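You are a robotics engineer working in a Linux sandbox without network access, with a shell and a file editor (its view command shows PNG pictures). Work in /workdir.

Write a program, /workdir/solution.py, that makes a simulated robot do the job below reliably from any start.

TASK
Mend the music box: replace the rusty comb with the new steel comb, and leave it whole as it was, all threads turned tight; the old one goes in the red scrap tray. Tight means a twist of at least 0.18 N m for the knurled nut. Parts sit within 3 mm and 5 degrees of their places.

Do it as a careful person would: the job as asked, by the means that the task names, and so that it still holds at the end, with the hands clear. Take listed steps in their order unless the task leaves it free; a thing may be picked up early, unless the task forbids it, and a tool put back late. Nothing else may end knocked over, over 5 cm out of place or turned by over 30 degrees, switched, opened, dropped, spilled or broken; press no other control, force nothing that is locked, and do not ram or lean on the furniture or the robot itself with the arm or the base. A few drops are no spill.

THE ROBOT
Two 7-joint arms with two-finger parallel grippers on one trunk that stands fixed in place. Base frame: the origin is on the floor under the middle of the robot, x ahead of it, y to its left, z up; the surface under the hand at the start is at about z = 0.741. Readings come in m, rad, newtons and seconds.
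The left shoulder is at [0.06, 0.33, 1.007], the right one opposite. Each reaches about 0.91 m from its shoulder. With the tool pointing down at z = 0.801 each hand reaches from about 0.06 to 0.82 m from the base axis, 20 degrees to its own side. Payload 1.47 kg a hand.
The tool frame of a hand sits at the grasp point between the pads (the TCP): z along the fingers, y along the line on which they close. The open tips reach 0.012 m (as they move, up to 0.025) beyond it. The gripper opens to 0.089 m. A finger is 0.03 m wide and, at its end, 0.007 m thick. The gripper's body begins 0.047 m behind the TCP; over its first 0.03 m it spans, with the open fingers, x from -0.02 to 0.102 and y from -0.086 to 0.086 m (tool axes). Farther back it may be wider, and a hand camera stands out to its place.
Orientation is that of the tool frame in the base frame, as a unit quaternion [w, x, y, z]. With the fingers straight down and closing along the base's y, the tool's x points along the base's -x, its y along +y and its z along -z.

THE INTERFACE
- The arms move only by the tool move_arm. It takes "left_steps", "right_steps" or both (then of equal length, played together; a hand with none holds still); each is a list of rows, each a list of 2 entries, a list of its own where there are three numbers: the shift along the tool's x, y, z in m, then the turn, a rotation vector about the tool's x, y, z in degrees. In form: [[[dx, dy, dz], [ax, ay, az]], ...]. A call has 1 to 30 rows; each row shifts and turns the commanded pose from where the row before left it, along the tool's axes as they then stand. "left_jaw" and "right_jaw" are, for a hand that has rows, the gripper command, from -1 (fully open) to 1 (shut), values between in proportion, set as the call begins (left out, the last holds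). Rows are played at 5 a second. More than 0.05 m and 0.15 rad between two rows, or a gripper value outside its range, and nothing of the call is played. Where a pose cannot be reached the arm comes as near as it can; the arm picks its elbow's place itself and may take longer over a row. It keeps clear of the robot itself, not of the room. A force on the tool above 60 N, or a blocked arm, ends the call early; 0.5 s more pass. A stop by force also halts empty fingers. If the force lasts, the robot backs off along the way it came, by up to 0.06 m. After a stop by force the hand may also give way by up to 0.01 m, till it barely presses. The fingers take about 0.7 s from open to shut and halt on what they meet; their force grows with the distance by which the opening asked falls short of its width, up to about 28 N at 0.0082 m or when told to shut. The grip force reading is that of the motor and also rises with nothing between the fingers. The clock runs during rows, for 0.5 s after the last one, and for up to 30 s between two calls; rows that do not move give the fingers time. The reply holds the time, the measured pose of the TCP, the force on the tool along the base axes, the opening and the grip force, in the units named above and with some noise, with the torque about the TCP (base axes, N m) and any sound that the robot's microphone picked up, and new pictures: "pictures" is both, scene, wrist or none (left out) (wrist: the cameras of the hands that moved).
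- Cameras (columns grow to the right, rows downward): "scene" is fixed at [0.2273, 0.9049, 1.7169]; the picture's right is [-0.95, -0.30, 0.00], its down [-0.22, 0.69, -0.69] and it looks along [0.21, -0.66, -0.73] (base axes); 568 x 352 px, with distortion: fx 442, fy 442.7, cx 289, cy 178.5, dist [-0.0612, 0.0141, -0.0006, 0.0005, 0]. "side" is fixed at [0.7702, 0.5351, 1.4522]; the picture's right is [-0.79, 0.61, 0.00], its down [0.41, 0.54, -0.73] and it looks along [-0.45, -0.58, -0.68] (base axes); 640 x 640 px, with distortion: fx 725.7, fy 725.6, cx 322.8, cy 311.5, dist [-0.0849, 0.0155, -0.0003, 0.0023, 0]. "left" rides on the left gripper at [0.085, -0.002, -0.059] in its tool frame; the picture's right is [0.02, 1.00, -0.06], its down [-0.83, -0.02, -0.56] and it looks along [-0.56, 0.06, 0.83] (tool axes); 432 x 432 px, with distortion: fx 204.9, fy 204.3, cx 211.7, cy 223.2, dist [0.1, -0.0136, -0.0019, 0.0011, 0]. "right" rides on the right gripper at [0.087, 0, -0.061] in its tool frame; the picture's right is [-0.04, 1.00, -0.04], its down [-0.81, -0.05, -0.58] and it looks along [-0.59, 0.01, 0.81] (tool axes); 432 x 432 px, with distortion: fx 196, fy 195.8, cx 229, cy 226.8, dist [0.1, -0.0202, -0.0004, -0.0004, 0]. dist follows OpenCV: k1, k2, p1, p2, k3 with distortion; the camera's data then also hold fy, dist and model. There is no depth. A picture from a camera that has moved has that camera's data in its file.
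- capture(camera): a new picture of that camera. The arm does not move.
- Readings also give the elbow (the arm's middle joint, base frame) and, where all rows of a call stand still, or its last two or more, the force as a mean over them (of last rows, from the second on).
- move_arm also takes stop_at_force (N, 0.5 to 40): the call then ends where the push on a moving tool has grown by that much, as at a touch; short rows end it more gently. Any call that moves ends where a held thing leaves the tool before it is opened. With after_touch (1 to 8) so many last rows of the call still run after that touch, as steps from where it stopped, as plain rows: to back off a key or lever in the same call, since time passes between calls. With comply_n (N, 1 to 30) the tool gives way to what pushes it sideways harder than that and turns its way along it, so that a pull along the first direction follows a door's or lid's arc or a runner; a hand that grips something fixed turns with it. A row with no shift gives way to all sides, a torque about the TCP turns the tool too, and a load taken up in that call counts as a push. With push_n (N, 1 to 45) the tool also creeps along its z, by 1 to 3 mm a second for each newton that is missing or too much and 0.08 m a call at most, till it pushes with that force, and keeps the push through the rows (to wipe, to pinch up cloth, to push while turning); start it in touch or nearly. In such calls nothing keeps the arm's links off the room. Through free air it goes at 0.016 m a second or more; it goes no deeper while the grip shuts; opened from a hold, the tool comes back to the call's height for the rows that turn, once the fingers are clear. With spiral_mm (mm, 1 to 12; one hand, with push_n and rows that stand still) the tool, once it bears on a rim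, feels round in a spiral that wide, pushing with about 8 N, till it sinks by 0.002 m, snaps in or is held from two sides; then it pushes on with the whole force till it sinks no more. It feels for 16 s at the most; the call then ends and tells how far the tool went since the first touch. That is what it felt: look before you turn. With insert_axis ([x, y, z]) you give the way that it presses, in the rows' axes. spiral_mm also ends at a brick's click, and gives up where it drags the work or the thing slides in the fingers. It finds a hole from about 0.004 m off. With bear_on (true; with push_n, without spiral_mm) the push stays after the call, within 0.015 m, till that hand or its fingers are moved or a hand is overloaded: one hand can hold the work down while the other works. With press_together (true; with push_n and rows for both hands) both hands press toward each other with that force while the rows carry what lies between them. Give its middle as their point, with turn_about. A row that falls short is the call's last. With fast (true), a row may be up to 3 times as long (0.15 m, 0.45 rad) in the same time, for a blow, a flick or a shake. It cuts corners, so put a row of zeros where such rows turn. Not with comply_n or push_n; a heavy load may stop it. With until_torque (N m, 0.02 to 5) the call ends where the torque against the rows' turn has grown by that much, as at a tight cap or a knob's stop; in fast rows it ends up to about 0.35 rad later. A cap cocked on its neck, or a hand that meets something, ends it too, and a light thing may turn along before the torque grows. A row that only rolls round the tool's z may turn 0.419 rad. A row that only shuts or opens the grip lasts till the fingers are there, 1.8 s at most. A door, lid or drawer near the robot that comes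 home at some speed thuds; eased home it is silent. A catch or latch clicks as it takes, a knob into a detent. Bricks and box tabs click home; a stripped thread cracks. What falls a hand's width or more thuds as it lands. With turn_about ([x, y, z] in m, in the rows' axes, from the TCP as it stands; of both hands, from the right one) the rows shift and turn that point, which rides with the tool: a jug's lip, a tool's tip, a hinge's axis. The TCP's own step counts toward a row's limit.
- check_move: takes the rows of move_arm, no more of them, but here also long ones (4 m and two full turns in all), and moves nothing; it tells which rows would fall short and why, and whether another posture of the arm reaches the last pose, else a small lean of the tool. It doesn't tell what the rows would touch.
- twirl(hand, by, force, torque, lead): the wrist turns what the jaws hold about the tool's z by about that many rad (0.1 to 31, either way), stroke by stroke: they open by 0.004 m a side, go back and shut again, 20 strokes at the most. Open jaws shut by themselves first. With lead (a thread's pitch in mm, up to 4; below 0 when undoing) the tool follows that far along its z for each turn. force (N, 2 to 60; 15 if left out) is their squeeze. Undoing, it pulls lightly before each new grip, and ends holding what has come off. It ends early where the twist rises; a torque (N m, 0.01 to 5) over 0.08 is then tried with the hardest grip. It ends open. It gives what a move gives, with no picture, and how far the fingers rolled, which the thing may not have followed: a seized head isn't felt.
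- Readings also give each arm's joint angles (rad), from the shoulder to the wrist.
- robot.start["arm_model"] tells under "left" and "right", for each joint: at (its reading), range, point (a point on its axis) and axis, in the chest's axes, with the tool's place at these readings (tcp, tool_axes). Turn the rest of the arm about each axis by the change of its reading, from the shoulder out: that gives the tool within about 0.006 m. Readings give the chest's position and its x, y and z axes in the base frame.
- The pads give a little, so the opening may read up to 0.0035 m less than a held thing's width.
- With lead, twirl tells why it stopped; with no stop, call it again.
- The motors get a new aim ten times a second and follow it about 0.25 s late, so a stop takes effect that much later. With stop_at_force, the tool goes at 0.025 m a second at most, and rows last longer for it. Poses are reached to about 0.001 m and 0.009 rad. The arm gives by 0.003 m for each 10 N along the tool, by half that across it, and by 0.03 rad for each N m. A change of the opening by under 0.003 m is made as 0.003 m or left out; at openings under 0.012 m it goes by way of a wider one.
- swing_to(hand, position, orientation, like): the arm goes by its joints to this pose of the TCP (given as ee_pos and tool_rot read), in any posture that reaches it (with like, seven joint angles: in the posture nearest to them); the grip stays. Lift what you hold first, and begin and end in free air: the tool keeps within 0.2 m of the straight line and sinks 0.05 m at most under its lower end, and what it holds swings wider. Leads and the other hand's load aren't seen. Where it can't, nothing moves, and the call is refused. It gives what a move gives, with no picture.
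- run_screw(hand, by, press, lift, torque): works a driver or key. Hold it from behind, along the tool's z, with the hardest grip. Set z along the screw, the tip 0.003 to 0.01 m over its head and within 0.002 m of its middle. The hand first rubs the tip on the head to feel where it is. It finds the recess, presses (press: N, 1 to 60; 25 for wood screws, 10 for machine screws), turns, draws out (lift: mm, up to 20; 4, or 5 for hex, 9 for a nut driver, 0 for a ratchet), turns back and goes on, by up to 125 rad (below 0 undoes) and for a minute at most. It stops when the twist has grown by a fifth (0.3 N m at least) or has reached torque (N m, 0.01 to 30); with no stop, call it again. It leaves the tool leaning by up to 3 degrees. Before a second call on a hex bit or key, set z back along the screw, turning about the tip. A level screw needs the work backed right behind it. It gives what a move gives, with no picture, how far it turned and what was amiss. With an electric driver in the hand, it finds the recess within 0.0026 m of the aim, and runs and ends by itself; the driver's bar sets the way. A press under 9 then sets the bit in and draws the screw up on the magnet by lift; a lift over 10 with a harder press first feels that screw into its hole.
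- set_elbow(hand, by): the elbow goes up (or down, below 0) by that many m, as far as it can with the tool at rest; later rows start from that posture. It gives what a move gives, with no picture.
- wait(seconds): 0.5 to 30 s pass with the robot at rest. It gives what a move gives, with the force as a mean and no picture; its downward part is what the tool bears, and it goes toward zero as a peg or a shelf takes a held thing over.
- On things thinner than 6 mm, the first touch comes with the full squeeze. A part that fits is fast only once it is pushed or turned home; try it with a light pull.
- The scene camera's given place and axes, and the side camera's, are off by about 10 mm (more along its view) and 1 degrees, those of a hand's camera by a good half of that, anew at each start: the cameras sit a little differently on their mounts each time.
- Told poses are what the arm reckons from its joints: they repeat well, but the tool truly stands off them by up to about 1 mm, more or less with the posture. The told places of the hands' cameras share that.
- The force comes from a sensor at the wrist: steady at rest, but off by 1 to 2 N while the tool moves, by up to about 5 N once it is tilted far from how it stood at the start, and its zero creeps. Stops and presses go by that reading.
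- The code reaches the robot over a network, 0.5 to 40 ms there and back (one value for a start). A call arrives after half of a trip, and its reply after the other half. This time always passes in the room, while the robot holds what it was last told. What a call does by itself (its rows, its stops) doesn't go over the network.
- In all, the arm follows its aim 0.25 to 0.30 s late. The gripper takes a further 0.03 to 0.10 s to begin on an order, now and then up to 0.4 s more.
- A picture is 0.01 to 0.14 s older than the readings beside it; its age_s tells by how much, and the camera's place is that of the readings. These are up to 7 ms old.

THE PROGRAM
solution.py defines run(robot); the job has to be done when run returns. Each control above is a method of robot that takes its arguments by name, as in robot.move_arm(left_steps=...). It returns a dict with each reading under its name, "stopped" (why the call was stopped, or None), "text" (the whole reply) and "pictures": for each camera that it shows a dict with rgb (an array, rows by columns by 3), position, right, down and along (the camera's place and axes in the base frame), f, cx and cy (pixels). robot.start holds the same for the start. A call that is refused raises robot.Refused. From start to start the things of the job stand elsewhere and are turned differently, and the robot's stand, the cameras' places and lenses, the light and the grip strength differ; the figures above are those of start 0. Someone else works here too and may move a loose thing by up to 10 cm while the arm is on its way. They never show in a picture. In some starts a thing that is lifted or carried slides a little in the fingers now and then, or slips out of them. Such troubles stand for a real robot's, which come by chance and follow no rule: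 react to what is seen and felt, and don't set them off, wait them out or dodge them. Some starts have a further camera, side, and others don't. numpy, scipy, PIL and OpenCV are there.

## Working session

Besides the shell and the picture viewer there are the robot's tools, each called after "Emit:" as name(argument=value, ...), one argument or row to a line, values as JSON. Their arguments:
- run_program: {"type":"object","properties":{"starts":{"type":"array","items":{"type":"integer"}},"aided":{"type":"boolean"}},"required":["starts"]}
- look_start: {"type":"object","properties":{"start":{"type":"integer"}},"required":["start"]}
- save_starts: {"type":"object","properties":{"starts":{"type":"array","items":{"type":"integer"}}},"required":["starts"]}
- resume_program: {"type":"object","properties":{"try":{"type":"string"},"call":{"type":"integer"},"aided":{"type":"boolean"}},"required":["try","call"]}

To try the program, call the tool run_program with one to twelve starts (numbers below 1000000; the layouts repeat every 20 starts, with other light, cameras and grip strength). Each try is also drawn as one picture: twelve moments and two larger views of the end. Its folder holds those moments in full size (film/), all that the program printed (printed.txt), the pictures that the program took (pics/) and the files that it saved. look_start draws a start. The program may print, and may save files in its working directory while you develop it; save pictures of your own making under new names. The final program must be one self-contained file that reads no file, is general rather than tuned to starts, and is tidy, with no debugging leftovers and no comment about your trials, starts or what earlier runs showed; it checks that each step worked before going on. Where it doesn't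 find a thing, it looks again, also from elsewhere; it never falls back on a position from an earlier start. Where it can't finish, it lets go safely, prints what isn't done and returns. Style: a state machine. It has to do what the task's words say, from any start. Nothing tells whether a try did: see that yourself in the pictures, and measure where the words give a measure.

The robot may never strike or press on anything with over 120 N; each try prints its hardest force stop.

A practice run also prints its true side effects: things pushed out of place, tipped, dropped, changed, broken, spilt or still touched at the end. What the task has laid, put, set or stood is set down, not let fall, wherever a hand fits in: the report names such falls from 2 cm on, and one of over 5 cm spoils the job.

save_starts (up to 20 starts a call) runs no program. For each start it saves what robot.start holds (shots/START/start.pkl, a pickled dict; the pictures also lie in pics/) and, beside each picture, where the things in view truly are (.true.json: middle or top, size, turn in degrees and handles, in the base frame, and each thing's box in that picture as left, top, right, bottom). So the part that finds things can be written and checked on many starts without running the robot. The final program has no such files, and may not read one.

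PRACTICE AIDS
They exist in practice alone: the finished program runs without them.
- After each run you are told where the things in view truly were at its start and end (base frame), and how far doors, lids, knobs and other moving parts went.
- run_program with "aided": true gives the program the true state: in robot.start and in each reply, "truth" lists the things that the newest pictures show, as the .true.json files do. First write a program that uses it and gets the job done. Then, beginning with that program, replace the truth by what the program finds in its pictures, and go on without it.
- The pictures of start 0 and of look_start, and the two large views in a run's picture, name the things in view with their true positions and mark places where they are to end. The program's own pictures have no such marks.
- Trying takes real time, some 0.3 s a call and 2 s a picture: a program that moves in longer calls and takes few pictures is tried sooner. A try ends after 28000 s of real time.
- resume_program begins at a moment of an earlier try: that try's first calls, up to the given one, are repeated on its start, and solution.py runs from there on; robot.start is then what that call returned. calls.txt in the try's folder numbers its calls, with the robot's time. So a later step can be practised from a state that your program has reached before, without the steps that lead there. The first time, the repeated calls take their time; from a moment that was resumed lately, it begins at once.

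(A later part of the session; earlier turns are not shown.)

```bash
cd /workdir && cat src/a_geom.py src/b_vision.py
```

```text
"""Mends the music box: nuts, clamp bar and rusty comb off, steel comb, bar and nuts on.

The hand cameras find the things and are calibrated on the box itself. Every part goes
through the same states (locate, grasp, carry, place, verify), and a part that is lost or
has been moved is searched for and taken up again.
"""
import re
from contextlib import suppress
from itertools import product

import cv2
import numpy as np
from scipy import fft
from scipy.ndimage import maximum_filter1d
from scipy.optimize import least_squares
from scipy.spatial.transform import Rotation

UP = np.array([0.0, 0.0, 1.0])
TABLE_GUESS = 0.741


# ---------------------------------------------------------------- geometry

def turn(vector):
    return cv2.Rodrigues(np.asarray(vector, float))[0]


def wrap(angle):
    return (angle + np.pi) % (2 * np.pi) - np.pi


def heading(angle):
    return np.array([np.cos(angle), np.sin(angle), 0.0])


def norm(vectors):
    return np.linalg.norm(vectors, axis=-1)


def unit(vectors):
    return vectors / (norm(vectors)[..., None] + 1e-12)


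class Pose:
    """A place and an orientation; calling it maps points from its frame to the outer one."""

    def __init__(self, p=(0.0, 0.0, 0.0), R=np.eye(3)):
        self.p, self.R = np.array(p, float), R

    @classmethod
    def level(cls, p, yaw):
        return cls(p, turn(UP * yaw))

    def __call__(self, points):
        return np.asarray(points) @ self.R.T + self.p

    def __matmul__(self, inner):
        return Pose(self(inner.p), self.R @ inner.R)

    def inside(self, points):
        return (np.asarray(points) - self.p) @ self.R

    def inverse(self):
        return Pose(-self.p @ self.R, self.R.T)

    def shifted(self, by):
        return Pose(self.p + by, self.R)

    def nudged(self, step):
        """Shifted by step[:3] and turned by step[3:], both in the outer frame."""
        return Pose(self.p + step[:3], turn(step[3:6]) @ self.R)

    def near(self, other, distance, angle):
        return norm(self.p - other.p) < distance and abs(wrap(self.yaw - other.yaw)) < angle

    @property
    def yaw(self):
        return np.arctan2(-self.R[0, 1], self.R[1, 1])

    @property
    def tilt(self):
        return np.arccos(np.clip(self.R[2, 2], -1, 1))


def blocks(*spans):
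    """Boxes given as (x0, x1, y0, y1, z0, z1), as an array of low and high corners."""
    return np.array(spans, float).reshape(-1, 3, 2).transpose(0, 2, 1)


def corners(solid):
    return np.array([list(product(*block.T)) for block in solid])


def skin(solid, spacing=0.006):
    """Points on the top and bottom faces of the blocks."""
    points = []
    for low, high in solid:
        counts = np.ceil((high - low)[:2] / spacing).astype(int) + 1
        spans = [np.linspace(low[k], high[k], counts[k]) for k in (0, 1)] + [[low[2], high[2]]]
        points.append(np.stack(np.meshgrid(*spans), -1).reshape(-1, 3))
    return np.concatenate(points)


def gap(pose, solid, points):
    """The distance of each point from the blocks of a solid."""
    local = pose.inside(points)[..., None, :]
    return norm(np.maximum(np.maximum(solid[:, 0] - local, local - solid[:, 1]), 0)).min(-1)


def grown(solid, by):
    return solid + [[-by], [by]]


def first_hit(eye, rays, pose, solid):
    """How far rays from the eye go, in their own lengths, till they meet the solid."""
    start, rays = pose.inside(eye), rays @ pose.R
    rays = np.where(np.abs(rays) < 1e-9, 1e-9, rays)
    hit = np.full(rays.shape[:-1], np.inf)
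    for low, high in solid:
        a, b = (low - start) / rays, (high - start) / rays
        enter, leave = np.minimum(a, b).max(-1), np.maximum(a, b).min(-1)
        hit = np.where((enter < leave) & (leave > 0), np.minimum(hit, enter), hit)
    return hit


# ---------------------------------------------------------------- shapes
# Metres, for a box of nominal size; box and parts share one scale, measured at the start.
# The box's frame is on the table midway between the studs, x toward the cylinder.
# A part's frame is at the middle of its underside (the comb's: of its spine), y along it.

STUD_Y, STUD_TIP, PLATE_TOP, BOX_MIDDLE = 0.034, 0.087, 0.0333, 0.031
COMB_SEAT, BAR_SEAT, NUT_SEAT, NUT_TOP = 0.053, 0.065, 0.074, 0.090
PLATE = (-0.0278, 0.0888, -0.113, 0.113)
BOX_SOLID = blocks((-0.044, 0.106, -0.13, 0.13, 0, 0.021),
                   (-0.035, 0.097, -0.121, 0.121, 0.01, PLATE_TOP),
                   (-0.011, 0.011, -0.053, 0.053, 0.025, 0.053),
                   (0.043, 0.083, -0.08, 0.113, 0.05, 0.063),
                   (0.046, 0.08, -0.08, 0.113, 0.044, 0.07),
                   (0.052, 0.074, -0.08, 0.113, 0.038, 0.077),
                   (0.05, 0.075, -0.116, -0.08, PLATE_TOP, 0.087),
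                   (0.047, 0.079, -0.08, -0.0625, 0.025, 0.046),
                   (0.047, 0.079, 0.0625, 0.113, 0.025, 0.046),
                   (-0.003, 0.003, STUD_Y - 0.003, STUD_Y + 0.003, 0.053, STUD_TIP),
                   (-0.003, 0.003, -STUD_Y - 0.003, -STUD_Y + 0.003, 0.053, STUD_TIP))
TRAY_RIM, TRAY_FLOOR = 0.021, 0.004
FINGER_TIP = 0.0247


def finger_tip(opening):
    return np.interp(opening, [0.03, 0.045, 0.067, 0.089], [FINGER_TIP, 0.0232, 0.0195, 0.012])


def hand_solid(opening):
    """Fingers, links, knuckles, palm, wrist and camera, in the tool frame."""
    half, tip = opening / 2, finger_tip(opening)
    sides = [(-0.015, 0.015, half, half + 0.008, tip - 0.02, tip),
             (-0.016, 0.016, half, half + 0.014, tip - 0.04, tip - 0.02),
             (-0.018, 0.018, half, half + 0.026, tip - 0.06, tip - 0.04),
             (-0.02, 0.02, half, half + 0.042, -0.1, tip - 0.06)]
    mirrored = [(x0, x1, -y1, -y0, z0, z1) for x0, x1, y0, y1, z0, z1 in sides]
    return blocks(*sides, *mirrored, (-0.02, 0.02, -0.05, 0.05, -0.08, -0.047),
                  (-0.045, 0.045, -0.058, 0.058, -0.3, -0.077),
                  (0.062, 0.108, -0.025, 0.025, -0.11, -0.046))


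def rectangle(x0, x1, y0, y1, z, spacing=0.004):
    """An outline: rows of a point and its outward normal."""
    rows = []
    for a, b in (((x0, y0), (x1, y0)), ((x1, y0), (x1, y1)), ((x1, y1), (x0, y1)), ((x0, y1), (x0, y0))):
        a, b = np.array([*a, z]), np.array([*b, z])
        count = int(norm(b - a) / spacing)
        normal = np.cross(unit(b - a), UP)
        rows += [np.r_[a + (b - a) * (k + 0.5) / count, normal] for k in range(count)]
    return np.array(rows)


def circle(x, y, z, radius, count):
    normals = np.array([heading(2 * np.pi * k / count) for k in range(count)])
    return np.hstack([[x, y, z] + radius * normals, normals])


def scaled(outline, scale):
    return np.hstack([outline[:, :3] * scale, outline[:, 3:]])


# ---------------------------------------------------------------- vision

PLAIN_MOUNT = np.array([0, 0, 0, 0, 0, 0, 0.005])


def goldness(rgb):
    return np.sqrt(np.maximum(rgb[..., 1] - 0.5 * rgb[..., 2], 0) + 20) / 4


def yellowness(rgb):
    return np.log((rgb[..., 1] + 12) / (rgb[..., 2] + 12))


def redness(rgb):
    return np.sqrt(np.maximum(rgb[..., 0] - 1.4 * rgb[..., 1], 0) + 10) / 4


def greyness(rgb):
    return np.log((rgb[..., 2] + 12) / (rgb[..., 0] + 12))


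def tint(rgb):
    """Colours as points that light and shade move but little."""
    red, green, blue = np.moveaxis(np.log(cv2.medianBlur(np.uint8(rgb), 3) + 12.0), -1, 0)
    return np.dstack([red - green, 0.6 * (green - blue), 0.2 * green])


class View:
    """A picture of a hand camera.

    mount corrects the camera's told data (shift, turn, focal length); its views share it.
    """

    def __init__(self, picture, mount, tool, opening):
        self.image = picture["rgb"].astype(np.float32)
        self.size = self.image.shape[1::-1]
        self.focal = np.array([picture["f"], picture.get("fy", picture["f"])])
        self.centre = np.array([picture["cx"], picture["cy"]])
        self.dist = picture.get("dist", np.zeros(5))
        left, _, right = np.linalg.svd(np.array([picture[k] for k in ("right", "down", "along")]).T)
        self.told = Pose(picture["position"], left @ right)
        self.mount, self.tool = mount, tool
        self.fingers = hand_solid(opening)[:-1]
        self.fields = {}

    def camera(self, mount=None):
        mount = self.mount if mount is None else mount
        return self.told @ Pose(mount[:3], turn(mount[3:6]))

    def project(self, points, mount=None):
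        mount = self.mount if mount is None else mount
        local = self.camera(mount).inside(points)
        x, y = (local[..., k] / np.maximum(local[..., 2], 1e-3) for k in (0, 1))
        k1, k2, p1, p2, k3 = self.dist
        r2 = np.minimum(x * x + y * y, 3.0)
        radial = 1 + r2 * (k1 + r2 * (k2 + r2 * k3))
        bent = [x * radial + 2 * p1 * x * y + p2 * (r2 + 2 * x * x),
                y * radial + 2 * p2 * x * y + p1 * (r2 + 2 * y * y)]
        return np.stack(bent, -1) * self.focal * (1 + mount[6]) + self.centre

    def sample(self, pixels):
        pixels = pixels.astype(np.float32)
        return cv2.remap(self.image, pixels[..., 0], pixels[..., 1], cv2.INTER_LINEAR,
                         borderMode=cv2.BORDER_REPLICATE)

    def frames(self, pixels):
        return ((pixels > 4) & (pixels < np.array(self.size) - 5)).all(-1)

    def sees(self, points, solids=()):
        seen, eye = self.frames(self.project(points)), self.camera().p
        for pose, solid in [(self.tool, self.fingers), *solids]:
            seen &= first_hit(eye, points - eye, pose, solid) > 1 - 0.002 / norm(points - eye)
        return seen

    def edges(self, channel):
        if channel not in self.fields:
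            self.fields[channel] = edge_field(self.image, channel)
        return self.fields[channel]

    def flatten(self, grid, solids=()):
        """The picture laid on a grid of points, and where on it the picture is valid."""
        coarse = self.sees(grid[::3, ::3], solids).astype(np.uint8)
        coarse = cv2.erode(coarse, np.ones((3, 3), np.uint8))
        valid = np.repeat(np.repeat(coarse, 3, 0), 3, 1)[:grid.shape[0], :grid.shape[1]]
        return self.sample(self.project(grid)), valid > 0


def disc(size):
    return cv2.getStructuringElement(cv2.MORPH_ELLIPSE, (size + 1, size + 1))


def level_grid(centre, half, cell):
    x, y = (np.arange(-round(h / cell), round(h / cell) + 1) * cell for h in np.broadcast_to(half, 2))
    return centre + np.stack(np.meshgrid(x, y, [0.0], indexing="ij"), -1)[:, :, 0]


def edge_field(rgb, channel, thinning=0):
    """Edges as complex numbers of at most unit length.

    With a channel they point the way in which it falls. Without one any change of colour
    counts, and the angle is doubled so that the sense of the change doesn't matter; these
    fade beside a stronger edge within thinning pixels.
    """
    layers = channel(rgb)[..., None] if channel else np.log(rgb + 20)
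    layers = np.atleast_3d(cv2.GaussianBlur(layers, (0, 0), 0.9))
    slope = np.gradient(layers, axis=0) + 1j * np.gradient(layers, axis=1)
    if channel:
        return -slope[..., 0] / (np.abs(slope[..., 0]) + 0.04)
    return (slope ** 2).sum(-1) / (cv2.dilate((np.abs(slope) ** 2).sum(-1), disc(2 * thinning)) + 0.03 ** 2)


def search(views, outlines, grid, yaws, channel=None, solids=(), allowed=True):
    """Slides level outlines over a grid; gives the best score there is for each cell,
    with the yaw and the outline's number that reached it."""
    cell = grid[1, 0, 0] - grid[0, 0, 0]
    field, cover = 0, 0
    for view in views:
        rgb, valid = view.flatten(grid, solids)
        weight = valid / norm(grid - view.camera().p) ** 4
        field, cover = field + edge_field(rgb, channel) * weight, cover + weight
    field = field / (cover + 1e-9)
    margin = int(max(norm(outline[:, :2]).max() for outline in outlines) / cell) + 2
    shape = [fft.next_fast_len(n + margin) for n in field.shape]
    spectrum = fft.fft2(field.astype(np.complex64), shape)
    best = np.full(field.shape + (3,), -1.0)
    for number, outline in enumerate(outlines):
        for yaw in yaws:
            spin = np.exp(1j * yaw)
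            places = (outline[:, 0] + 1j * outline[:, 1]) * spin / cell
            normals = ((outline[:, 3] + 1j * outline[:, 4]) * spin) ** (1 if channel else 2)
            stamp = np.zeros(shape, np.complex64)
            np.add.at(stamp, (np.rint(places.real).astype(int), np.rint(places.imag).astype(int)), normals)
            score = fft.ifft2(spectrum * fft.fft2(stamp).conj()).real / len(outline)
            score = score[:field.shape[0], :field.shape[1]]
            better = (score > best[..., 0]) & allowed
            best[better, 0], best[better, 1:] = score[better], (yaw, number)
    return best


def peaks(best, grid, count, apart):
    """The highest scores of a search, as (score, pose, outline number)."""
    scores, found = best[..., 0].copy(), []
    for _ in range(count):
        at = np.unravel_index(scores.argmax(), scores.shape)
        found.append((scores[at], Pose.level(grid[at], best[at][1]), int(best[at][2])))
        scores[norm(grid - grid[at]) < apart] = -1
    return found


def across_edges(view, pose, outline):
    """An outline's pixels, its outward normals in the picture, and pixels per metre along them."""
    points, outward = pose(outline[:, :3]), outline[:, 3:] @ pose.R.T
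    pixels = view.project(points)
    along = unit(view.project(points + 0.001 * np.cross(pose.R[:, 2], outward)) - pixels)
    across = along[:, ::-1] * [1, -1]
    gain = ((view.project(points + 0.001 * outward) - pixels) * across).sum(-1) * 1000
    return pixels, across * np.where(gain < 0, -1, 1)[:, None], np.abs(gain)


def find_edges(view, pose, outline, reach, channel):
    """Looks across an outline, up to reach metres, for the picture's edges.

    Gives the outline's points that have one, its pixels and the picture's normals there.
    """
    if not len(outline):
        return np.zeros((0, 3)), np.zeros((0, 2)), np.zeros((0, 2))
    pixels, across, gain = across_edges(view, pose, outline)
    span = np.maximum(gain * reach, 1.5)
    steps = np.arange(-np.ceil(span.max()) - 3, np.ceil(span.max()) + 3.1, 0.5)
    line = pixels[:, None] + steps[:, None] * across[:, None]
    rgb = sum(view.sample(line + k * across[:, None, ::-1] * [1, -1]) for k in (-1, 0, 1)) / 3
    if channel:
        slope = -np.gradient(cv2.GaussianBlur(channel(rgb), (7, 1), 1.2), axis=1)
    else:
        slope = norm(np.gradient(cv2.GaussianBlur(np.sqrt(rgb + 10) / 5, (7, 1), 1.2), axis=1))
    crest = (slope >= np.roll(slope, 1, 1)) & (slope > np.roll(slope, -1, 1))
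    liking = crest * slope * np.maximum(1 - 0.6 * (steps / span[:, None]) ** 2, 0)
    rows, at = np.arange(len(outline)), liking[:, 1:-1].argmax(1) + 1
    before, top, after = (slope[rows, at + k] for k in (-1, 0, 1))
    offset = steps[at] + 0.25 * np.clip((after - before) / (2 * top - before - after + 1e-9), -1, 1)
    found = liking[rows, at] > 0.012
    return outline[found, :3], (pixels + offset[:, None] * across)[found], across[found]


def find_hole(view, pose, radius, reach):
    """The pixel of the round hole nearest to the pose, in its plane, and how clear it is."""
    cell = radius / 8
    local = level_grid(np.zeros(3), reach + 3 * radius, cell)
    rgb = view.sample(view.project(pose(local)))
    distance = norm(local) / radius
    middle = len(local) // 2
    near = distance[middle - 20:middle + 21, middle - 20:middle + 21]
    ring, disc = (np.float32(k / k.sum()) for k in ((near > 1.4) & (near < 2.2), near < 0.8))
    log = np.log(rgb + 12)
    face = cv2.filter2D(log, -1, ring)
    grain = np.maximum(cv2.filter2D(log * log, -1, ring) - face ** 2, 0).sum(-1)
    contrast = (cv2.filter2D(log * log, -1, disc) - 2 * cv2.filter2D(log, -1, disc) * face + face ** 2).sum(-1)
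    clarity = np.sqrt(np.maximum(contrast, 0)) / (np.sqrt(grain) + 0.05) * (norm(local) <= reach)
    centre = local[np.unravel_index(clarity.argmax(), clarity.shape)]
    for _ in range(4):
        offset = (local - centre) / radius
        distance = norm(offset)
        basis = np.dstack([np.ones_like(distance), offset[..., :2]])
        ring = (distance > 1.4) & (distance < 2.2)
        change = norm(rgb - basis @ np.linalg.lstsq(basis[ring], rgb[ring], rcond=None)[0])
        weight = np.clip(2 * change / (np.median(change[distance < 0.9]) + 1e-6) - 0.5, 0, 1)
        weight = weight * np.clip((1.45 - distance) / 0.2, 0, 1) + 1e-9
        centre = (local * weight[..., None]).sum((0, 1)) / weight.sum()
    return view.project(pose(centre)), clarity.max()


class Shape:
    """How a thing looks from above: its outline, its round holes and the channel it shows in."""

    def __init__(self, outline, holes=(), bore=0.0, channel=None, edge_weight=0.8):
        self.outline, self.holes = outline, np.array(holes, float).reshape(-1, 3)
        self.bore, self.channel, self.edge_weight = bore, channel, edge_weight


class Sighting:
    """The edges and holes of a shape that one view shows near a pose."""

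    def __init__(self, view, shape, pose, reach, solids=()):
        self.view, self.shape = view, shape
        self.outline = shape.outline[view.sees(pose(shape.outline[:, :3]), solids)]
        self.points, self.pixels, self.across = find_edges(view, pose, self.outline, reach, shape.channel)
        self.which = np.flatnonzero(view.sees(pose(shape.holes), solids))
        found = [find_hole(view, Pose(pose(shape.holes[k]), pose.R), shape.bore, reach) for k in self.which]
        self.hole_pixels = np.array([pixel for pixel, _ in found]).reshape(-1, 2)
        self.clarity = np.array([clarity for _, clarity in found])

    def hole_errors(self, pose, mount=None, holes=None):
        holes = self.shape.holes if holes is None else holes
        return self.view.project(pose(holes[self.which]), mount) - self.hole_pixels

    def errors(self, pose, mount=None, stretch=1.0, holes=None):
        """Weighted pixel errors, flattened for outliers."""
        edges = ((self.view.project(pose(self.points * stretch), mount) - self.pixels) * self.across).sum(-1)
        weights = np.minimum(self.clarity / 3, 1)[:, None] * 5
        return np.r_[soften(edges, 0.6) * self.shape.edge_weight,
                     (soften(self.hole_errors(pose, mount, holes), 0.7) * weights).ravel()]

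    def edge_scores(self, pose):
        pixels, across, _ = across_edges(self.view, pose, self.outline)
        normals = (across[:, 1] + 1j * across[:, 0]) ** (1 if self.shape.channel else 2)
        columns, rows = np.rint(np.clip(pixels, 0, np.array(self.view.size) - 1)).astype(int).T
        return (self.view.edges(self.shape.channel)[rows, columns] * normals.conj()).real

    def hole_scores(self, pose):
        return np.clip(self.clarity / 2 - 0.5, 0, 1) * np.clip(2.5 - norm(self.hole_errors(pose)), 0, 1)


def soften(errors, width):
    return np.sign(errors) * width * np.sqrt(np.log1p((errors / width) ** 2))


class Fit:
    """A shape's pose fitted to views.

    slack is how far the pose may be off, in its six freedoms; zero holds a freedom still.
    edges and holes, each from 0 to 1, say how well the pictures bear the pose out.
    """

    def __init__(self, views, shape, pose, slack, reaches, solids=()):
        slack = np.array(slack, float)
        free = np.diag(slack)[:, slack > 0]
        start, step = pose, np.zeros(free.shape[1])

        def residuals(x):
            at = start.nudged(free @ x)
            return np.concatenate([sighting.errors(at) for sighting in sightings] + [x])

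        for reach in reaches:
            sightings = [Sighting(view, shape, pose, reach, solids) for view in views]
            step = least_squares(residuals, step, max_nfev=15, x_scale=0.2).x
            pose = start.nudged(free @ step)
        edges = np.concatenate([sighting.edge_scores(pose) for sighting in sightings])
        holes = np.concatenate([sighting.hole_scores(pose) for sighting in sightings])
        self.pose = pose
        self.edges = edges.sum() / max(len(edges), 0.3 * len(shape.outline))
        self.holes = holes.sum() / max(len(holes), len(shape.holes), 1)


def plate_shape(scale, with_nuts=False):
    bores = [(0, y, NUT_TOP) for y in (STUD_Y, -STUD_Y)] if with_nuts else []
    return Shape(scaled(rectangle(*PLATE, PLATE_TOP), scale), np.array(bores) * scale, 0.003 * scale, goldness)


def box_cover(box, scale):
    """What stands on the plate and may hide its edges."""
    stack = blocks((-0.013, 0.042, -0.055, 0.055, COMB_SEAT, NUT_SEAT))
    return [(box, np.concatenate([grown(BOX_SOLID[2:], 0.002), stack]) * scale)]


def calibrate(views, box, scale, first, with_mount, load):
    """Fits the box's pose, and with_mount the camera's mount, to views from all round.

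    The first time the nuts are still on: their bores count too, and the box's height and
    scale are fitted. The mount changes in place. Gives the box's pose and scale, and how
    well the edges (in the worst view) and the bores agree.
    """
    mount = views[0].mount
    slack = np.r_[np.array([0.005, 0.005, 0.01, 0.01, 0.01, 0.01, 0.005]) * with_mount,
                  0.02, 0.02, 0.02 * first, 0.1, 0.05 * first, 0.0015, 0.0015]
    start = np.r_[PLAIN_MOUNT if with_mount else mount, box.p, box.yaw, scale, 0.0007, 0.0007]
    plate, x = plate_shape(1.0, first), np.zeros(len(slack))

    def unpack(x):
        values = start + slack * x
        bores = plate.holes * values[11] + values[12:12 + len(plate.holes), None] * UP
        return values[:7], Pose.level(values[7:10], values[10]), values[11], bores

    def residuals(x):
        new_mount, new_box, new_scale, bores = unpack(x)
        errors = [sighting.errors(new_box, new_mount, new_scale / scale, bores) for sighting in sightings]
        return np.concatenate(errors + [x])

    for reach in (0.012, 0.006, 0.004, 0.002, 0.0015):
        mount[:], box, scale, bores = unpack(x)
        shape = Shape(scaled(plate.outline, scale), bores if reach < 0.005 else (), 0.003 * scale, goldness)
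        sightings = [Sighting(view, shape, box, reach, box_cover(box, scale) + load(view)) for view in views]
        x = least_squares(residuals, x, max_nfev=20, x_scale=0.2).x
    mount[:], box, scale, bores = unpack(x)
    edges = min(np.r_[sighting.edge_scores(box), 0].mean() for sighting in sightings)
    holes = np.concatenate([sighting.hole_scores(box) for sighting in sightings] + [[0]]).mean()
    return box, scale, edges, holes
```

```bash
cd /workdir && cat src/b_vision2.py; cat dev_solution.py; cat devwrap.py; cat res_test.py; cat insp.py
```

```text
# ---------------------------------------------------------------- finding a part in any pose

def steps(span, spacing=0.008):
    count = int(np.ceil(norm(span) / spacing))
    return (np.arange(count)[:, None] + 0.5) / count * span


class Body:
    """The surface of prisms with holes, for telling how it shows from any side.

    facets holds a point and a normal as long as its area; ridges a point, a direction
    and the normals of the two faces that meet there. The points count from the middle.
    """

    def __init__(self, prisms, holes, bore):
        self.facets, self.ridges = [], []
        for number, (ring, axis) in enumerate(prisms):
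            self.add_prism(ring, axis, ends=(1,) if number else (0, 1))
        for x, y, top in holes:
            for z, outward in ((0, -UP), (top, UP)):
                self.ridges += [(row[:3], np.cross(UP, row[3:]), outward, outward) for row in circle(x, y, z, bore, 10)]
        self.facets, self.ridges = np.float32(self.facets), np.float32(self.ridges)
        self.middle = (self.ridges[:, 0].min(0) + self.ridges[:, 0].max(0)) / 2
        self.facets[:, 0] -= self.middle
        self.ridges[:, 0] -= self.middle

    def add_prism(self, ring, axis, ends):
        sides = np.roll(ring, -1, 0) - ring
        normals, along, hub = unit(np.cross(sides, axis)), unit(axis), ring.mean(0)
        for start, side, normal, last in zip(ring, sides, normals, np.roll(normals, 1, 0)):
            points = (start + steps(side)[:, None] + steps(axis)).reshape(-1, 3)
            self.facets += [(point, normal * norm(side) * norm(axis) / len(points)) for point in points]
            self.ridges += [(point, along, normal, last) for point in start + steps(axis)]
            area = np.cross(start - hub, side) @ along / 2
            for end in ends:
                outward = along if end else -along
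                self.ridges += [(point, unit(side), normal, outward) for point in start + end * axis + steps(side)]
                self.facets += [(end * axis + hub + share * (start + side / 2 - hub), outward * area / 2)
                                for share in (0.5, 0.87)]


def laid_flat(turns):
    """The nearest orientations in which one of a thing's axes is upright."""
    up = turns[..., 2, :]
    axis = np.sign(up) * (np.abs(up) == np.abs(up).max(-1, keepdims=True))
    swing = np.cross(axis, up)
    return turns @ Rotation.from_rotvec(unit(swing) * np.arcsin(norm(swing))[..., None]).as_matrix()


def toned(rgb):
    return np.sqrt(cv2.GaussianBlur(np.float32(rgb), (0, 0), 0.8) + 10)


def unlikeness(now, before):
    """Up to 1 where two toned pictures differ, and below 0 where they don't."""
    differs = norm(np.maximum(np.maximum(cv2.erode(before, None) - now, now - cv2.dilate(before, None)), 0))
    return np.clip(4 * differs / np.maximum(cv2.dilate(differs, disc(6)), 1.2) - 2, -0.7, 1)


class Change:
    """Where a view differs from an earlier one from its place, or else from the bench's bare top.

    Its maps are those of an ideal pinhole camera. The standing solids hide what is behind them.
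    """

    FOCAL = 220

    def __init__(self, view, level, standing, earlier=None, bench=None):
        self.camera = camera = view.camera()
        rays = level_grid(UP, 1.0, 1 / self.FOCAL) @ camera.R.T
        self.points = points = camera.p + rays * (level - camera.p[2]) / np.minimum(rays[..., 2:], -0.01)
        self.depth = np.where(view.frames(view.project(points)), np.float32(np.inf), 0)
        self.depth[[0, -1]] = self.depth[:, [0, -1]] = 0
        for pose, solid in [(view.tool, grown(view.fingers, 0.004)), *standing]:
            self.depth[:] = np.minimum(self.depth, first_hit(camera.p, rays, pose, solid) + 0.008)
        now = view.sample(view.project(points))
        self.edges = edge_field(now, None, thinning=2).astype(np.complex64)
        self.brassy = (yellowness(now) > 0.7) & (self.depth < np.inf)
        if earlier:
            now, before = toned(now), toned(earlier.sample(earlier.project(points)))
            self.evidence = unlikeness(now, before * np.median(now / before))
        else:
            top = (self.depth == np.inf) & ~bench.at(bench.beyond, points)
            bare = np.where(top[..., None], now, np.median(now[top | ~top.any()], 0))
            now, bare = toned(now), toned(cv2.medianBlur(np.uint8(bare), 151))
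            self.evidence = top * unlikeness(now, bare * np.clip(norm(now) / norm(bare), 0.8, 1.12)[..., None])

    def ignore(self, pose, solid):
        """Takes away the evidence where a solid shows."""
        eye = self.camera.p
        self.evidence[first_hit(eye, self.points - eye, pose, grown(solid, 0.0035)) < np.inf] = 0

    def look_up(self, x, y, z):
        """The cells of the maps for points in the camera's frame, and whether these are in sight."""
        gain = self.FOCAL / np.maximum(z, 1e-3)
        row, column = (np.clip(k * gain + self.FOCAL + 0.5, 0, 2 * self.FOCAL).astype(int) for k in (x, y))
        cells = row * len(self.depth) + column
        return cells, (z > 0) & (z < self.depth.take(cells))

    def scores(self, body, places, turns):
        """For many poses of a body: how far its silhouette has changed, and how well its ridges show."""
        eyes = np.einsum("nij,ni->nj", turns, self.camera.p - places).astype(np.float32)
        places = np.float32(self.camera.inside(places).T[..., None])
        turns = np.float32((self.camera.R.T @ turns).transpose(1, 0, 2))

        def facing(rows, k):
            return eyes @ rows[:, k].T - (rows[:, 0] * rows[:, k]).sum(1)

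        cells, seen = self.look_up(*(turns @ body.facets[:, 0].T + places))
        area = (np.maximum(facing(body.facets, 1), 0) * seen * self.evidence.take(cells)).sum(1) / norm(eyes)
        (x, y, z), (dx, dy, dz) = turns @ body.ridges[:, 0].T + places, turns @ body.ridges[:, 1].T
        cells, seen = self.look_up(x, y, z)
        seen &= np.maximum(facing(body.ridges, 2), facing(body.ridges, 3)) > 0
        dz /= np.maximum(z, 1e-3)
        dx, dy, edges = dx - dz * x, dy - dz * y, self.edges.take(cells)
        agreement = ((dy * dy - dx * dx) * edges.real - 2 * dx * dy * edges.imag) / (dx * dx + dy * dy + 0.05)
        return 4 * area / norm(body.facets[:, 1]).sum(), 1.5 * ((agreement - 0.08) * seen).mean(1)


class Hunt:
    """The pose of a body that best explains the changes, bred from random poses round the seeds
    and from the hinted poses.

    sunk tells which points lie inside other things. cover and edges say how well the
    body's silhouette and its ridges are borne out.
    """

    FLIPS = Rotation.from_euler("ZY", [(z, y) for z in (0, 180) for y in range(0, 360, 45)], degrees=True).as_matrix()

    def __init__(self, body, changes, seeds, hints, sunk):
        self.body, self.changes, self.sunk = body, changes, sunk
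        self.random = np.random.default_rng(0)
        places = self.random.choice(seeds, 5000) + self.random.normal(0, 0.003, (5000, 3))
        turns = Rotation.from_euler("ZXY", self.random.uniform(-1, 1, (5000, 3)) * [np.pi, 0.6, np.pi]).as_matrix()
        for number, hint in enumerate(hints):
            places[number], turns[number] = hint(body.middle), hint.R
        best = np.argsort(-self.rate(places, turns)[0])[:200]
        places, turns, _ = self.breed(places[best], turns[best], 0.015, 0.001)
        for _ in range(2):
            flipped = np.tile(turns[0] @ self.FLIPS, (2, 1, 1))
            flipped = np.r_[flipped, Rotation.random(32, self.random).as_matrix()]
            places = np.tile(places[0], (len(flipped), 1))
            flat = self.breed(places, laid_flat(flipped), 0.006, 0.0004, level=True)
            places, turns, scores = self.breed(places, flipped, 0.006, 0.0004)
            if flat[2][0] > scores[0] - 0.15:
                places, turns, _ = flat
        self.pose = Pose(places[0] - turns[0] @ body.middle, turns[0])
        _, (self.cover,), (self.edges,) = self.rate(places[:1], turns[:1])

    def rate(self, places, turns):
        cover, edges = np.mean([change.scores(self.body, places, turns) for change in self.changes], 0)
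        points = np.r_[self.body.ridges[::11, 0], self.body.facets[::11, 0]] @ turns.transpose(0, 2, 1)
        return cover + 6 * edges - 5 * self.sunk(points + places[:, None]).mean(1), cover, edges

    def breed(self, places, turns, widest, finest, level=False, litter=20):
        """Improves poses by ever smaller random moves and drops the worst; gives the best first."""
        points = self.body.ridges[:, 0]
        lever = np.sqrt(((points ** 2).sum(1)[:, None] - points ** 2).max(0))
        for spread in np.geomspace(widest, finest, 24):
            family = np.arange(len(places)) * litter
            places, turns = np.repeat(places, litter, 0), np.repeat(turns, litter, 0)
            moves = self.random.normal(0, spread, (2, *places.shape))
            shifts, swings = moves * self.random.integers(2, size=moves.shape)
            shifts[family] = swings[family] = 0
            places = places + np.einsum("nij,nj->ni", turns, shifts)
            turns = turns @ Rotation.from_rotvec(swings / lever * (turns[:, 2] if level else 1)).as_matrix()
            scores = self.rate(places, turns)[0]
            best = family + scores.reshape(-1, litter).argmax(1)
            best = best[np.argsort(-scores[best])[:max(int(0.9 * len(best)), 4)]]
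            places, turns, scores = places[best], turns[best], scores[best]
        return places, turns, scores


def changed_places(changes, centre, half, sunk):
    """The points in space at which most views have changed."""
    points = (level_grid(centre, half, 0.005)[:, :, None] + np.arange(0.005, 0.12, 0.01)[:, None] * UP).reshape(-1, 3)
    votes = 0
    for change in changes:
        cells, seen = change.look_up(*change.camera.inside(points).T)
        votes = votes + seen * cv2.blur(change.evidence, (5, 5)).take(cells)
    votes = np.where(sunk(points), -np.inf, votes)
    return points[votes >= votes.max() - 0.4 * abs(votes.max())]
import sys; sys.path.insert(0,'/workdir')
import devwrap
def run(robot): devwrap.main(robot)
"""dev only: runs prog.Job with logging; keeps prints tiny."""
import sys,pickle,builtins,traceback,copy,os,json
sys.path.insert(0,'/workdir')
import numpy as np
np.set_printoptions(precision=4,suppress=True,linewidth=200)
import importlib.util
def load_prog(path):
    spec=importlib.util.spec_from_file_location('prog',path); m=importlib.util.module_from_spec(spec); sys.modules['prog']=m; spec.loader.exec_module(m); return m
def load_all(path):
    import glob
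    out=None
    for p in sorted(glob.glob(path+'*')):
        with open(p,'rb') as f:
            while True:
                try: x=pickle.load(f)
                except (EOFError,pickle.UnpicklingError): break
                out=x if out is None else out+x if isinstance(x,list) else out|x
    return out
def keep(name,x):
    k=0
    while os.path.exists(name+'%02d'%k) and os.path.getsize(name+'%02d'%k)>25e6: k+=1
    with open(name+'%02d'%k,'ab') as f: pickle.dump(x,f)
LOG=[None]; N=[0]; TRUTH={}; SHORT=[]
def KEY(p): return {'clamp bar':'brass clamp bar','left nut':'knurled nut','right nut':'knurled nut'}.get(p.name,p.name)
def log(*a):
    LOG[0].write(' '.join(str(x) for x in a)+'\n'); LOG[0].flush()
class Spy:
    def __init__(s,r): s.r=r; s.start=r.start; s.Refused=r.Refused; s.t=0
    def __getattr__(s,k):
        f=getattr(s.r,k)
        def g(**kw):
            N[0]+=1
            r=f(**kw); s.t=r.get('t',s.t)
            side=kw.get('hand') or ('left' if 'left_steps' in kw else 'right')
            if 'truth' in r:
                for t in r['truth']: TRUTH.setdefault(t['name'],[])
                for n in {t['name'] for t in r['truth']}: TRUTH[n]=[t for t in r['truth'] if t['name']==n]
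            if side+'_ee_pos' in r:
                o={a:b for a,b in kw.items() if not a.endswith('steps')}
                extra=[l for l in r['text'].split('\n') if not l.startswith(('left_','right_','chest','t:','stopped','truth','left joints','right joints'))]
                log('   #%d %.1f %s %s n%d'%(N[0],s.t,k[:5],side[0],len(kw.get(side+'_steps',[]))),o,'p',r[side+'_ee_pos'],'F',r.get(side+'_mean force',r[side+'_contact_force']),'T',r[side+'_ft_torque'],'w',r[side+'_grip_width'],'j',np.round(r[side+'_joint angles'],1)[[0,1,2,6]],r['stopped'] or '',extra or '')
            return r
        return g
def state_of(job):
    j=copy.copy(job); d=dict(j.__dict__); robots=[a.robot for a in job.arms]; replies=[a.reply for a in job.arms]
    for a in job.arms: a.robot=None; a.reply={k:v for k,v in a.reply.items() if k not in('pictures',)}
    try: return pickle.dumps(d)
    finally:
        for a,r,q in zip(job.arms,robots,replies): a.robot=r; a.reply=q
def main(robot,path='/workdir/prog.py',patch=None,resume=None):
    import shutil; shutil.copy(path,'prog_used.py')
    P=load_prog('prog_used.py'); LOG[0]=open('log.txt','w'); spy=Spy(robot)
    def say(*a):
        log('SAY',*a); SHORT.append(' '.join(map(str,a)))
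    P.print=say
    look=P.Arm.look
    def look2(a):
        v=look(a); v.call=N[0]
        keep('views.pkl',[dict(call=N[0],hand=a.side,pic=a.reply['pictures'][a.side],p=v.tool.p,R=v.tool.R,w=a.opening,mount=a.mount.copy(),truth=a.reply.get('truth'),state=STATE[0],held=job.held.name if job.held else None)])
        log('      view',N[0],'aim',a.aim,'err',((a.measured()-a.aim)*1e3).round(1),'twist model %.2f true %.2f'%(a.twist(a.aim),a.read('joint angles')[6]+np.pi))
        return v
    P.Arm.look=look2
    init=P.Fit.__init__
    def init2(f,views,shape,pose,slack,*a,**k):
        init(f,views,shape,pose,slack,*a,**k)
        if STATE[0]!='search_table' or f.edges>0.5: log('      fit',[getattr(v,'call',0) for v in views],'n%d h%d'%(len(shape.outline),len(shape.holes)),f.pose.p,'yaw %.1f tilt %.1f'%(np.degrees(f.pose.yaw),np.degrees(f.pose.tilt)),'d',((f.pose.p-pose.p)*1e3).round(1),'e %.2f h %.2f'%(f.edges,f.holes))
    P.Fit.__init__=init2
    cal=P.calibrate
    def cal2(views,*a):
        r=cal(views,*a); log('      calib',r[0].p,'%.2f s %.4f'%(np.degrees(r[0].yaw),r[1]),'e %.2f h %.2f'%r[2:4],views[0].mount); return r
    P.calibrate=cal2
    touch=P.Workshop.touch
    def touch2(*a):
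        r=touch(*a); log('NOTE rise %.1f'%(r*1e3)); return r
    P.Workshop.touch=touch2
    grope=P.Job.grope
    def grope2(j,*a):
        n=N[0]; r=grope(j,*a); log('NOTE grope',r,(N[0]-n)//2); return r
    P.Job.grope=grope2
    hunt=P.Hunt.__init__
    def hunt2(h,body,changes,*a):
        hunt(h,body,changes,*a); m=h.pose(body.middle); T=min(TRUTH.get(KEY(job.part),[]),key=lambda t:P.norm(t['centre']-m),default=None)
        log('NOTE hunt%d'%len(changes),(job.box.inside(m)*1e3).round().astype(int),'t%.0f c%.2f e%.2f'%(np.degrees(h.pose.tilt),h.cover,h.edges),T and 'off %.0f t%s'%(1e3*P.norm(T['centre']-m),T['tilt']))
    P.Hunt.__init__=hunt2
    P.View.__getstate__=lambda v: dict(v.__dict__,image=v.image.astype(np.uint8),fields={})
    P.View.__setstate__=lambda v,d: v.__dict__.update(d,image=d['image'].astype(np.float32))
    STATE=['']; SAVES={}
    job=P.Job(spy); state='survey'
    if resume:
        N[0]=resume[1]; sv=load_all('/workdir/runs/'+resume[0]+'/saves.pkl'); k=max(c for c in sv if c<=N[0]); state,blob=sv[k]
        job.__dict__.update(pickle.loads(blob))
        for p in job.parts: p.length=2*p.solid[0,1,1]
        for a in job.arms:
            a.robot=spy
            if k!=N[0]: a.reply=robot.start; a.aim=a.measured()
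    if patch: state=patch(P,job,log) or state
    for name in P.STATES if hasattr(P,'STATES') else 'survey calibrate begin_step prepare search_box search_table found push pinch hand_over locate grasp unscrew lift carry set_aside scrap put_on tighten recover finish give_up check_seat'.split():
        if hasattr(P.Job,name):
            def wrap(name,f):
                def g(self):
                    STATE[0]=name; tr=''
                    if self.steps:
                        key={'clamp bar':'brass clamp bar','left nut':'knurled nut','right nut':'knurled nut'}.get(self.part.name,self.part.name)
                        tr=[(t.get('centre'),t.get('yaw'),t.get('tilt')) for t in TRUTH.get(key,[])]
                    if name in('hand_over','push','pinch'): log('NOTE',name)
                    log('STATE',name,'call',N[0],'t',spy.t,tr,'grip',None if self.grip is None else (self.grip.p*1e3).round(1))
                    if name in('begin_step','recover','search_box','search_table','hand_over','push','pinch','carry'):
                        ov=self.__dict__.pop('overview',None); keep('saves.pkl',{N[0]:(name,state_of(self))})
                        if ov: self.overview=ov
                    return f(self)
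                return g
            setattr(P.Job,name,wrap(name,getattr(P.Job,name)))
    try: job.run(state)
    except Exception: log(traceback.format_exc()); SHORT.append(traceback.format_exc()[-400:])
    print('|'.join(s[:70] for s in SHORT if not s.endswith(('aside','onto the studs','into the tray')) or ':' in s)[-60:])
import sys,re; sys.path.insert(0,'/workdir')
import devwrap, numpy as np
CASES=open('/workdir/res_cases.txt').read().split()
def patch(P,job,log):
    def end_step(self):
        self.steps.clear(); return 'finish'
    P.Job.end_step=end_step; job.setbacks=1
def run(robot):
    best=(9e9,)
    for c in CASES:
        run,call=c.split('@')
        t=float(re.search(r'#%s ([\d.]+)'%call,open('/workdir/runs/'+run+'/log.txt').read())[1])
        best=min(best,(abs(t-robot.start['t']),run,int(call)))
    devwrap.main(robot,patch=patch,resume=best[1:])
"""collect the inspect() situations of logged runs -> insp.pkl"""
from vw import *
import re
View.__setstate__=lambda v,d: v.__dict__.update(d,image=d['image'].astype(np.float32))
def collect(run):
    d='runs/'+run.replace(':','_start'); n=0; out=[]; st=None
    for l in open(d+'/log.txt'):
        m=re.match(r'\s+#(\d+)',l)
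        if m: n=int(m[1])
        m=re.match(r'STATE (\w+) call (\d+)',l)
        if m: st=(m[1],int(m[2]))
        m=re.match(r'\s+calib \[([^\]]*)\] (\S+) s',l)
        if m: box=(np.array(m[1].split(),float),np.radians(float(m[2])))
        m=re.match(r'NOTE hunt(\d+) (.*)',l)
        if m:
            if st[0]=='search_box' and m[1]=='6': trip=n
            elif m[1]!='1': out.append(dict(run=run,save=st[1],trip=trip if m[1]=='12' else None,call=n,box=box,old=m[2]))
    return out
def job_of(c):
    sv=load_all('runs/'+c['run'].replace(':','_start')+'/saves.pkl')
    j=Job.__new__(Job); j.__dict__.update(pickle.loads(sv[c['save']][1])); del sv
    s=j.scale
    for p,q in zip(j.parts,[make_nut('left nut',s,STUD_Y),make_nut('right nut',s,-STUD_Y),make_bar(s),make_comb('rusty comb','rust',s),make_comb('steel comb','steel',s)]): p.body,p.grips,p.length=q.body,q.grips,q.length
    if 'box' in c: j.place_box(Pose.level(*c['box']))
    return j
def views_of(c):
    R=recs(c['run']); last=lambda n,k:[mk(R[x]) for x in sorted(x for x in R if x<=n)[-k:]]
    return last(c['call'],3), last(c['trip'],6) if c['trip'] else []
if __name__=='__main__':
    C=sum([collect('023:%d'%s) for s in (1,2,3,8,13,17)],[]); pickle.dump(C,open('insp.pkl','wb'))
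    print(len(C)); print('; '.join('%d %s@%d %s'%(k,c['run'][4:],c['call'],re.sub(r' +',' ',c['old']).replace('0.','.')) for k,c in enumerate(C)))
```

```bash
cd /workdir && grep -n "STATE\|SAY\|fit \|NOTE" runs/034_start183/log.txt | awk -F: '$1>0' | sed -n '/call 3[0-9][0-9]/,$p' | cut -c1-190 | head -90
```

```text
497:STATE found call 315 t 1126.2 [([0.537, -0.263, 0.751], -93.0, 0)] grip [ -7.  -73.9  27.5]
498:STATE locate call 315 t 1126.2 [([0.537, -0.263, 0.751], -93.0, 0)] grip [ -7.  -73.9  27.5]
506:      fit [318, 320] n89 h2 [ 0.5201 -0.2622  0.7433] yaw -3.1 tilt 0.0 d [-0.1 -0.1 -1.8] e 0.86 h 1.00
507:STATE grasp call 320 t 1145.6 [([0.537, -0.263, 0.751], -93.0, 0)] grip [ -7.  -73.9  27.5]
514:      fit [325] n89 h2 [ 0.5203 -0.2612  0.7444] yaw -3.2 tilt 0.0 d [0.2 1.  1.1] e 0.85 h 1.00
515:      fit [325] n89 h2 [ 0.5202 -0.2616  0.7441] yaw -3.2 tilt 0.0 d [ 0.1  0.7 -0.3] e 0.85 h 1.00
516:STATE lift call 325 t 1152.6 [([0.538, -0.263, 0.751], -93.0, 0)] grip [ 0.5 -0.3 28.7]
518:STATE carry call 326 t 1154.5 [([0.537, -0.263, 0.766], -93.0, 0)] grip [ 0.5 -0.3 28.7]
521:      fit [327] n89 h2 [ 0.5196 -0.2613  0.7594] yaw -3.2 tilt 0.0 d [-0.1  0.5  0.3] e 0.77 h 1.00
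522:      fit [327] n89 h2 [ 0.5195 -0.2615  0.7592] yaw -3.2 tilt 0.0 d [-0.1  0.4 -0.1] e 0.77 h 1.00
524:STATE scrap call 328 t 1158.7 [([0.423, -0.309, 0.788], -84.0, 0)] grip [ 0.6 -0.7 28.5]
527:      fit [329] n134 h0 [ 0.4168 -0.3079  0.7451] yaw 6.6 tilt 0.0 d [-0.5  1.2  0. ] e 0.66 h 0.00
531:      fit [331] n130 h0 [ 0.4165 -0.3089  0.7451] yaw 6.7 tilt 0.0 d [-0. -0.  0.] e 0.84 h 0.00
535:      fit [333] n89 h2 [ 0.406  -0.3104  0.7816] yaw 6.4 tilt 0.3 d [0.2 0.1 0.1] e 0.78 h 1.00
536:      fit [333] n89 h2 [ 0.406  -0.3105  0.7816] yaw 6.5 tilt 0.3 d [ 0.2  0.1 -0. ] e 0.78 h 1.00
542:      fit [337] n89 h2 [ 0.4063 -0.31    0.7491] yaw 6.6 tilt 0.0 d [0.3 0.4 0. ] e 0.70 h 1.00
546:      fit [339] n134 h0 [ 0.4174 -0.3089  0.7451] yaw 6.7 tilt 0.0 d [-0.  0.  0.] e 0.86 h 0.00
547:      fit [339] n89 h2 [ 0.4066 -0.3107  0.7491] yaw 6.5 tilt 0.0 d [ 0.3 -0.7  0. ] e 0.80 h 1.00
548:STATE begin_step call 339 t 1182.4 [([0.565, 0.326, 0.751], -80.0, 0)] grip [ 0.4 -0.7 28.4]
549:SAY steel comb onto the studs
550:STATE prepare call 339 t 1182.4 [([0.565, 0.326, 0.751], -80.0, 0)] grip [ 0.4 -0.7 28.4]
574:STATE search_table call 355 t 1216.6 [([0.565, 0.326, 0.751], -80.0, 0)] grip [ 0.4 -0.7 28.4]
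578:      fit [357] n89 h2 [0.5478 0.3231 0.7441] yaw 9.4 tilt 0.0 d [ 0.2 -0.3 -1. ] e 0.93 h 1.00
579:      fit [357] n89 h2 [0.5478 0.3231 0.7441] yaw -170.6 tilt 0.0 d [ 0.2 -0.3 -1. ] e 0.72 h 1.00
580:      fit [357] n89 h2 [0.5527 0.2986 0.7449] yaw 10.3 tilt 0.0 d [ 0.3  1.6 -0.2] e 0.62 h 0.00
581:      fit [357] n89 h2 [0.5444 0.3462 0.7449] yaw 9.5 tilt 0.0 d [ 1.6 -2.4 -0.2] e 0.63 h 0.00
582:STATE prepare call 357 t 1223.3 [([0.565, 0.326, 0.751], -80.0, 0)] grip [ 0.4 -0.7 28.4]
602:STATE locate call 369 t 1248.3 [([0.565, 0.326, 0.751], -80.0, 0)] grip [ 0.4 -0.7 28.4]
609:      fit [371, 373] n89 h2 [0.5475 0.3232 0.7435] yaw 9.6 tilt 0.0 d [-0.3  0.1 -0.6] e 0.89 h 1.00
610:STATE grasp call 373 t 1258.6 [([0.565, 0.326, 0.751], -80.0, 0)] grip [ 0.4 -0.7 28.4]
617:      fit [378] n89 h2 [0.5474 0.3234 0.7435] yaw 9.3 tilt 0.1 d [-0.   0.2  0. ] e 0.88 h 1.00
618:      fit [378] n89 h2 [0.5474 0.3233 0.7436] yaw 9.3 tilt 0.1 d [-0.   0.1  0.1] e 0.88 h 1.00
619:STATE lift call 378 t 1265.6 [([0.565, 0.326, 0.751], -81.0, 0)] grip [ 0.  -0.5 28.9]
621:STATE carry call 379 t 1267.5 [([0.564, 0.326, 0.767], -81.0, 0)] grip [ 0.  -0.5 28.9]
624:      fit [380] n89 h2 [0.547  0.3237 0.7594] yaw 9.4 tilt 0.2 d [ 0.2 -0.1  0.3] e 0.86 h 1.00
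625:      fit [380] n89 h2 [0.547  0.3238 0.7594] yaw 9.4 tilt 0.2 d [ 0.2 -0.1 -0. ] e 0.86 h 1.00
629:NOTE drop steel comb [ -0. -16. 105.]
631:SAY carry: D
632:STATE recover call 384 t 1281.7 [([0.485, 0.017, 0.804], -90.0, 122)] grip [-0.1 -0.5 28.6]
636:STATE search_box call 387 t 1285.6 [([0.485, 0.017, 0.804], -90.0, 122)] grip [-0.1 -0.5 28.6]
656:NOTE hunt6 [ 33 -17  59] t57 c0.82 e0.31 off 0 t122
666:NOTE hunt12 [ 33 -17  59] t59 c0.38 e0.28 off 1 t122
667:STATE found call 405 t 1330.5 [([0.485, 0.017, 0.804], -90.0, 122)] grip [-0.1 -0.5 28.6]
668:STATE locate call 405 t 1330.5 [([0.485, 0.017, 0.804], -90.0, 122)] grip [-0.1 -0.5 28.6]
669:NOTE pinch
670:STATE pinch call 405 t 1330.5 [([0.485, 0.017, 0.804], -90.0, 122)] grip [-0.1 -0.5 28.6]
688:SAY pinch: the steel comb had to be lifted clear
689:STATE recover call 422 t 1396.9 [([0.366, 0.035, 0.751], -90.0, 180)] grip [-15.3  70.9  25.3]
696:STATE search_box call 428 t 1412.4 [([0.366, 0.035, 0.751], -90.0, 180)] grip [-15.3  70.9  25.3]
721:NOTE hunt6 [-86   6  10] t11 c1.40 e0.44 off 4 t180
731:NOTE hunt12 [-86   5   6] t178 c1.30 e0.44 off 0 t180
732:STATE found call 451 t 1473.2 [([0.366, 0.035, 0.751], -90.0, 180)] grip [-15.3  70.9  25.3]
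733:STATE locate call 451 t 1473.2 [([0.366, 0.035, 0.751], -90.0, 180)] grip [-15.3  70.9  25.3]
734:NOTE push
735:STATE push call 451 t 1473.2 [([0.366, 0.035, 0.751], -90.0, 180)] grip [-15.3  70.9  25.3]
740:SAY push: the steel comb had to be slid clear
741:STATE recover call 455 t 1494.4 [([0.365, 0.011, 0.749], -91.0, 164)] grip [-15.3  70.9  25.3]
750:STATE search_box call 463 t 1511.8 [([0.365, 0.006, 0.749], -91.0, 164)] grip [-15.3  70.9  25.3]
771:NOTE hunt6 [-88 -24   3] t164 c1.20 e0.46 off 1 t164
781:NOTE hunt12 [-88 -24   3] t165 c1.22 e0.46 off 1 t164
782:STATE found call 482 t 1563.0 [([0.365, 0.006, 0.749], -91.0, 164)] grip [-15.3  70.9  25.3]
783:STATE locate call 482 t 1563.0 [([0.365, 0.006, 0.749], -91.0, 164)] grip [-15.3  70.9  25.3]
784:NOTE push
785:STATE push call 482 t 1563.0 [([0.365, 0.006, 0.749], -91.0, 164)] grip [-15.3  70.9  25.3]
790:SAY push: the steel comb had to be slid clear
791:STATE recover call 486 t 1598.2 [([0.371, -0.108, 0.749], -88.0, 164)] grip [-15.3  70.9  25.3]
800:STATE search_box call 494 t 1617.7 [([0.371, -0.113, 0.749], -88.0, 164)] grip [-15.3  70.9  25.3]
821:NOTE hunt6 [ -86 -143    3] t165 c0.65 e0.31 off 1 t164
835:NOTE hunt12 [ -86 -143    3] t164 c0.90 e0.36 off 1 t164
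836:STATE found call 517 t 1683.6 [([0.371, -0.113, 0.749], -88.0, 164)] grip [-15.3  70.9  25.3]
837:STATE locate call 517 t 1683.6 [([0.371, -0.113, 0.749], -88.0, 164)] grip [-15.3  70.9  25.3]
839:STATE grasp call 518 t 1699.3 [([0.371, -0.113, 0.749], -88.0, 164)] grip [-15.3  70.9  25.3]
845:STATE lift call 523 t 1706.1 [([0.372, -0.113, 0.749], -87.0, 164)] grip [ 11.4 -37.  -10. ]
847:STATE carry call 524 t 1709.3 [([0.372, -0.113, 0.786], -88.0, 164)] grip [ 11.4 -37.  -10. ]
848:NOTE hand_over
849:STATE hand_over call 524 t 1709.3 [([0.372, -0.113, 0.786], -88.0, 164)] grip [ 11.4 -37.  -10. ]
853:SAY hand_over: stopped in row 7 (right hand): the held thing left the tool; the commanded pose is now the measured one
854:STATE recover call 527 t 1721.5 [([0.458, 0.062, 0.829], 109.0, 93)] grip [ 11.4 -37.  -10. ]
862:STATE search_box call 534 t 1738.5 [([0.467, 0.041, 0.818], 115.0, 141)] grip [ 11.4 -37.  -10. ]
884:NOTE hunt6 [18  7 75] t31 c1.07 e0.33 off 4 t141
894:NOTE hunt12 [16  7 72] t142 c0.49 e0.34 off 1 t141
895:STATE found call 554 t 1789.9 [([0.467, 0.041, 0.818], 115.0, 141)] grip [ 11.4 -37.  -10. ]
896:STATE locate call 554 t 1789.9 [([0.467, 0.041, 0.818], 115.0, 141)] grip [ 11.4 -37.  -10. ]
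898:STATE grasp call 555 t 1804.8 [([0.467, 0.041, 0.818], 115.0, 141)] grip [ 11.4 -37.  -10. ]
902:STATE lift call 558 t 1810.1 [([0.467, 0.04, 0.818], 115.0, 141)] grip [ 11.4 -37.  -10. ]
907:STATE carry call 562 t 1818.7 [([0.462, 0.043, 0.88], 107.0, 122)] grip [ 11.4 -37.  -10. ]
908:NOTE hand_over
909:STATE hand_over call 562 t 1818.7 [([0.462, 0.043, 0.88], 107.0, 122)] grip [ 11.4 -37.  -10. ]
919:      fit [567, 569] n89 h2 [0.4438 0.0048 0.924 ] yaw -90.5 tilt 82.4 d [ 3.9  4.7 -0.4] e 0.13 h 0.50
920:SAY hand_over: the steel comb isn't seen in the other hand
```

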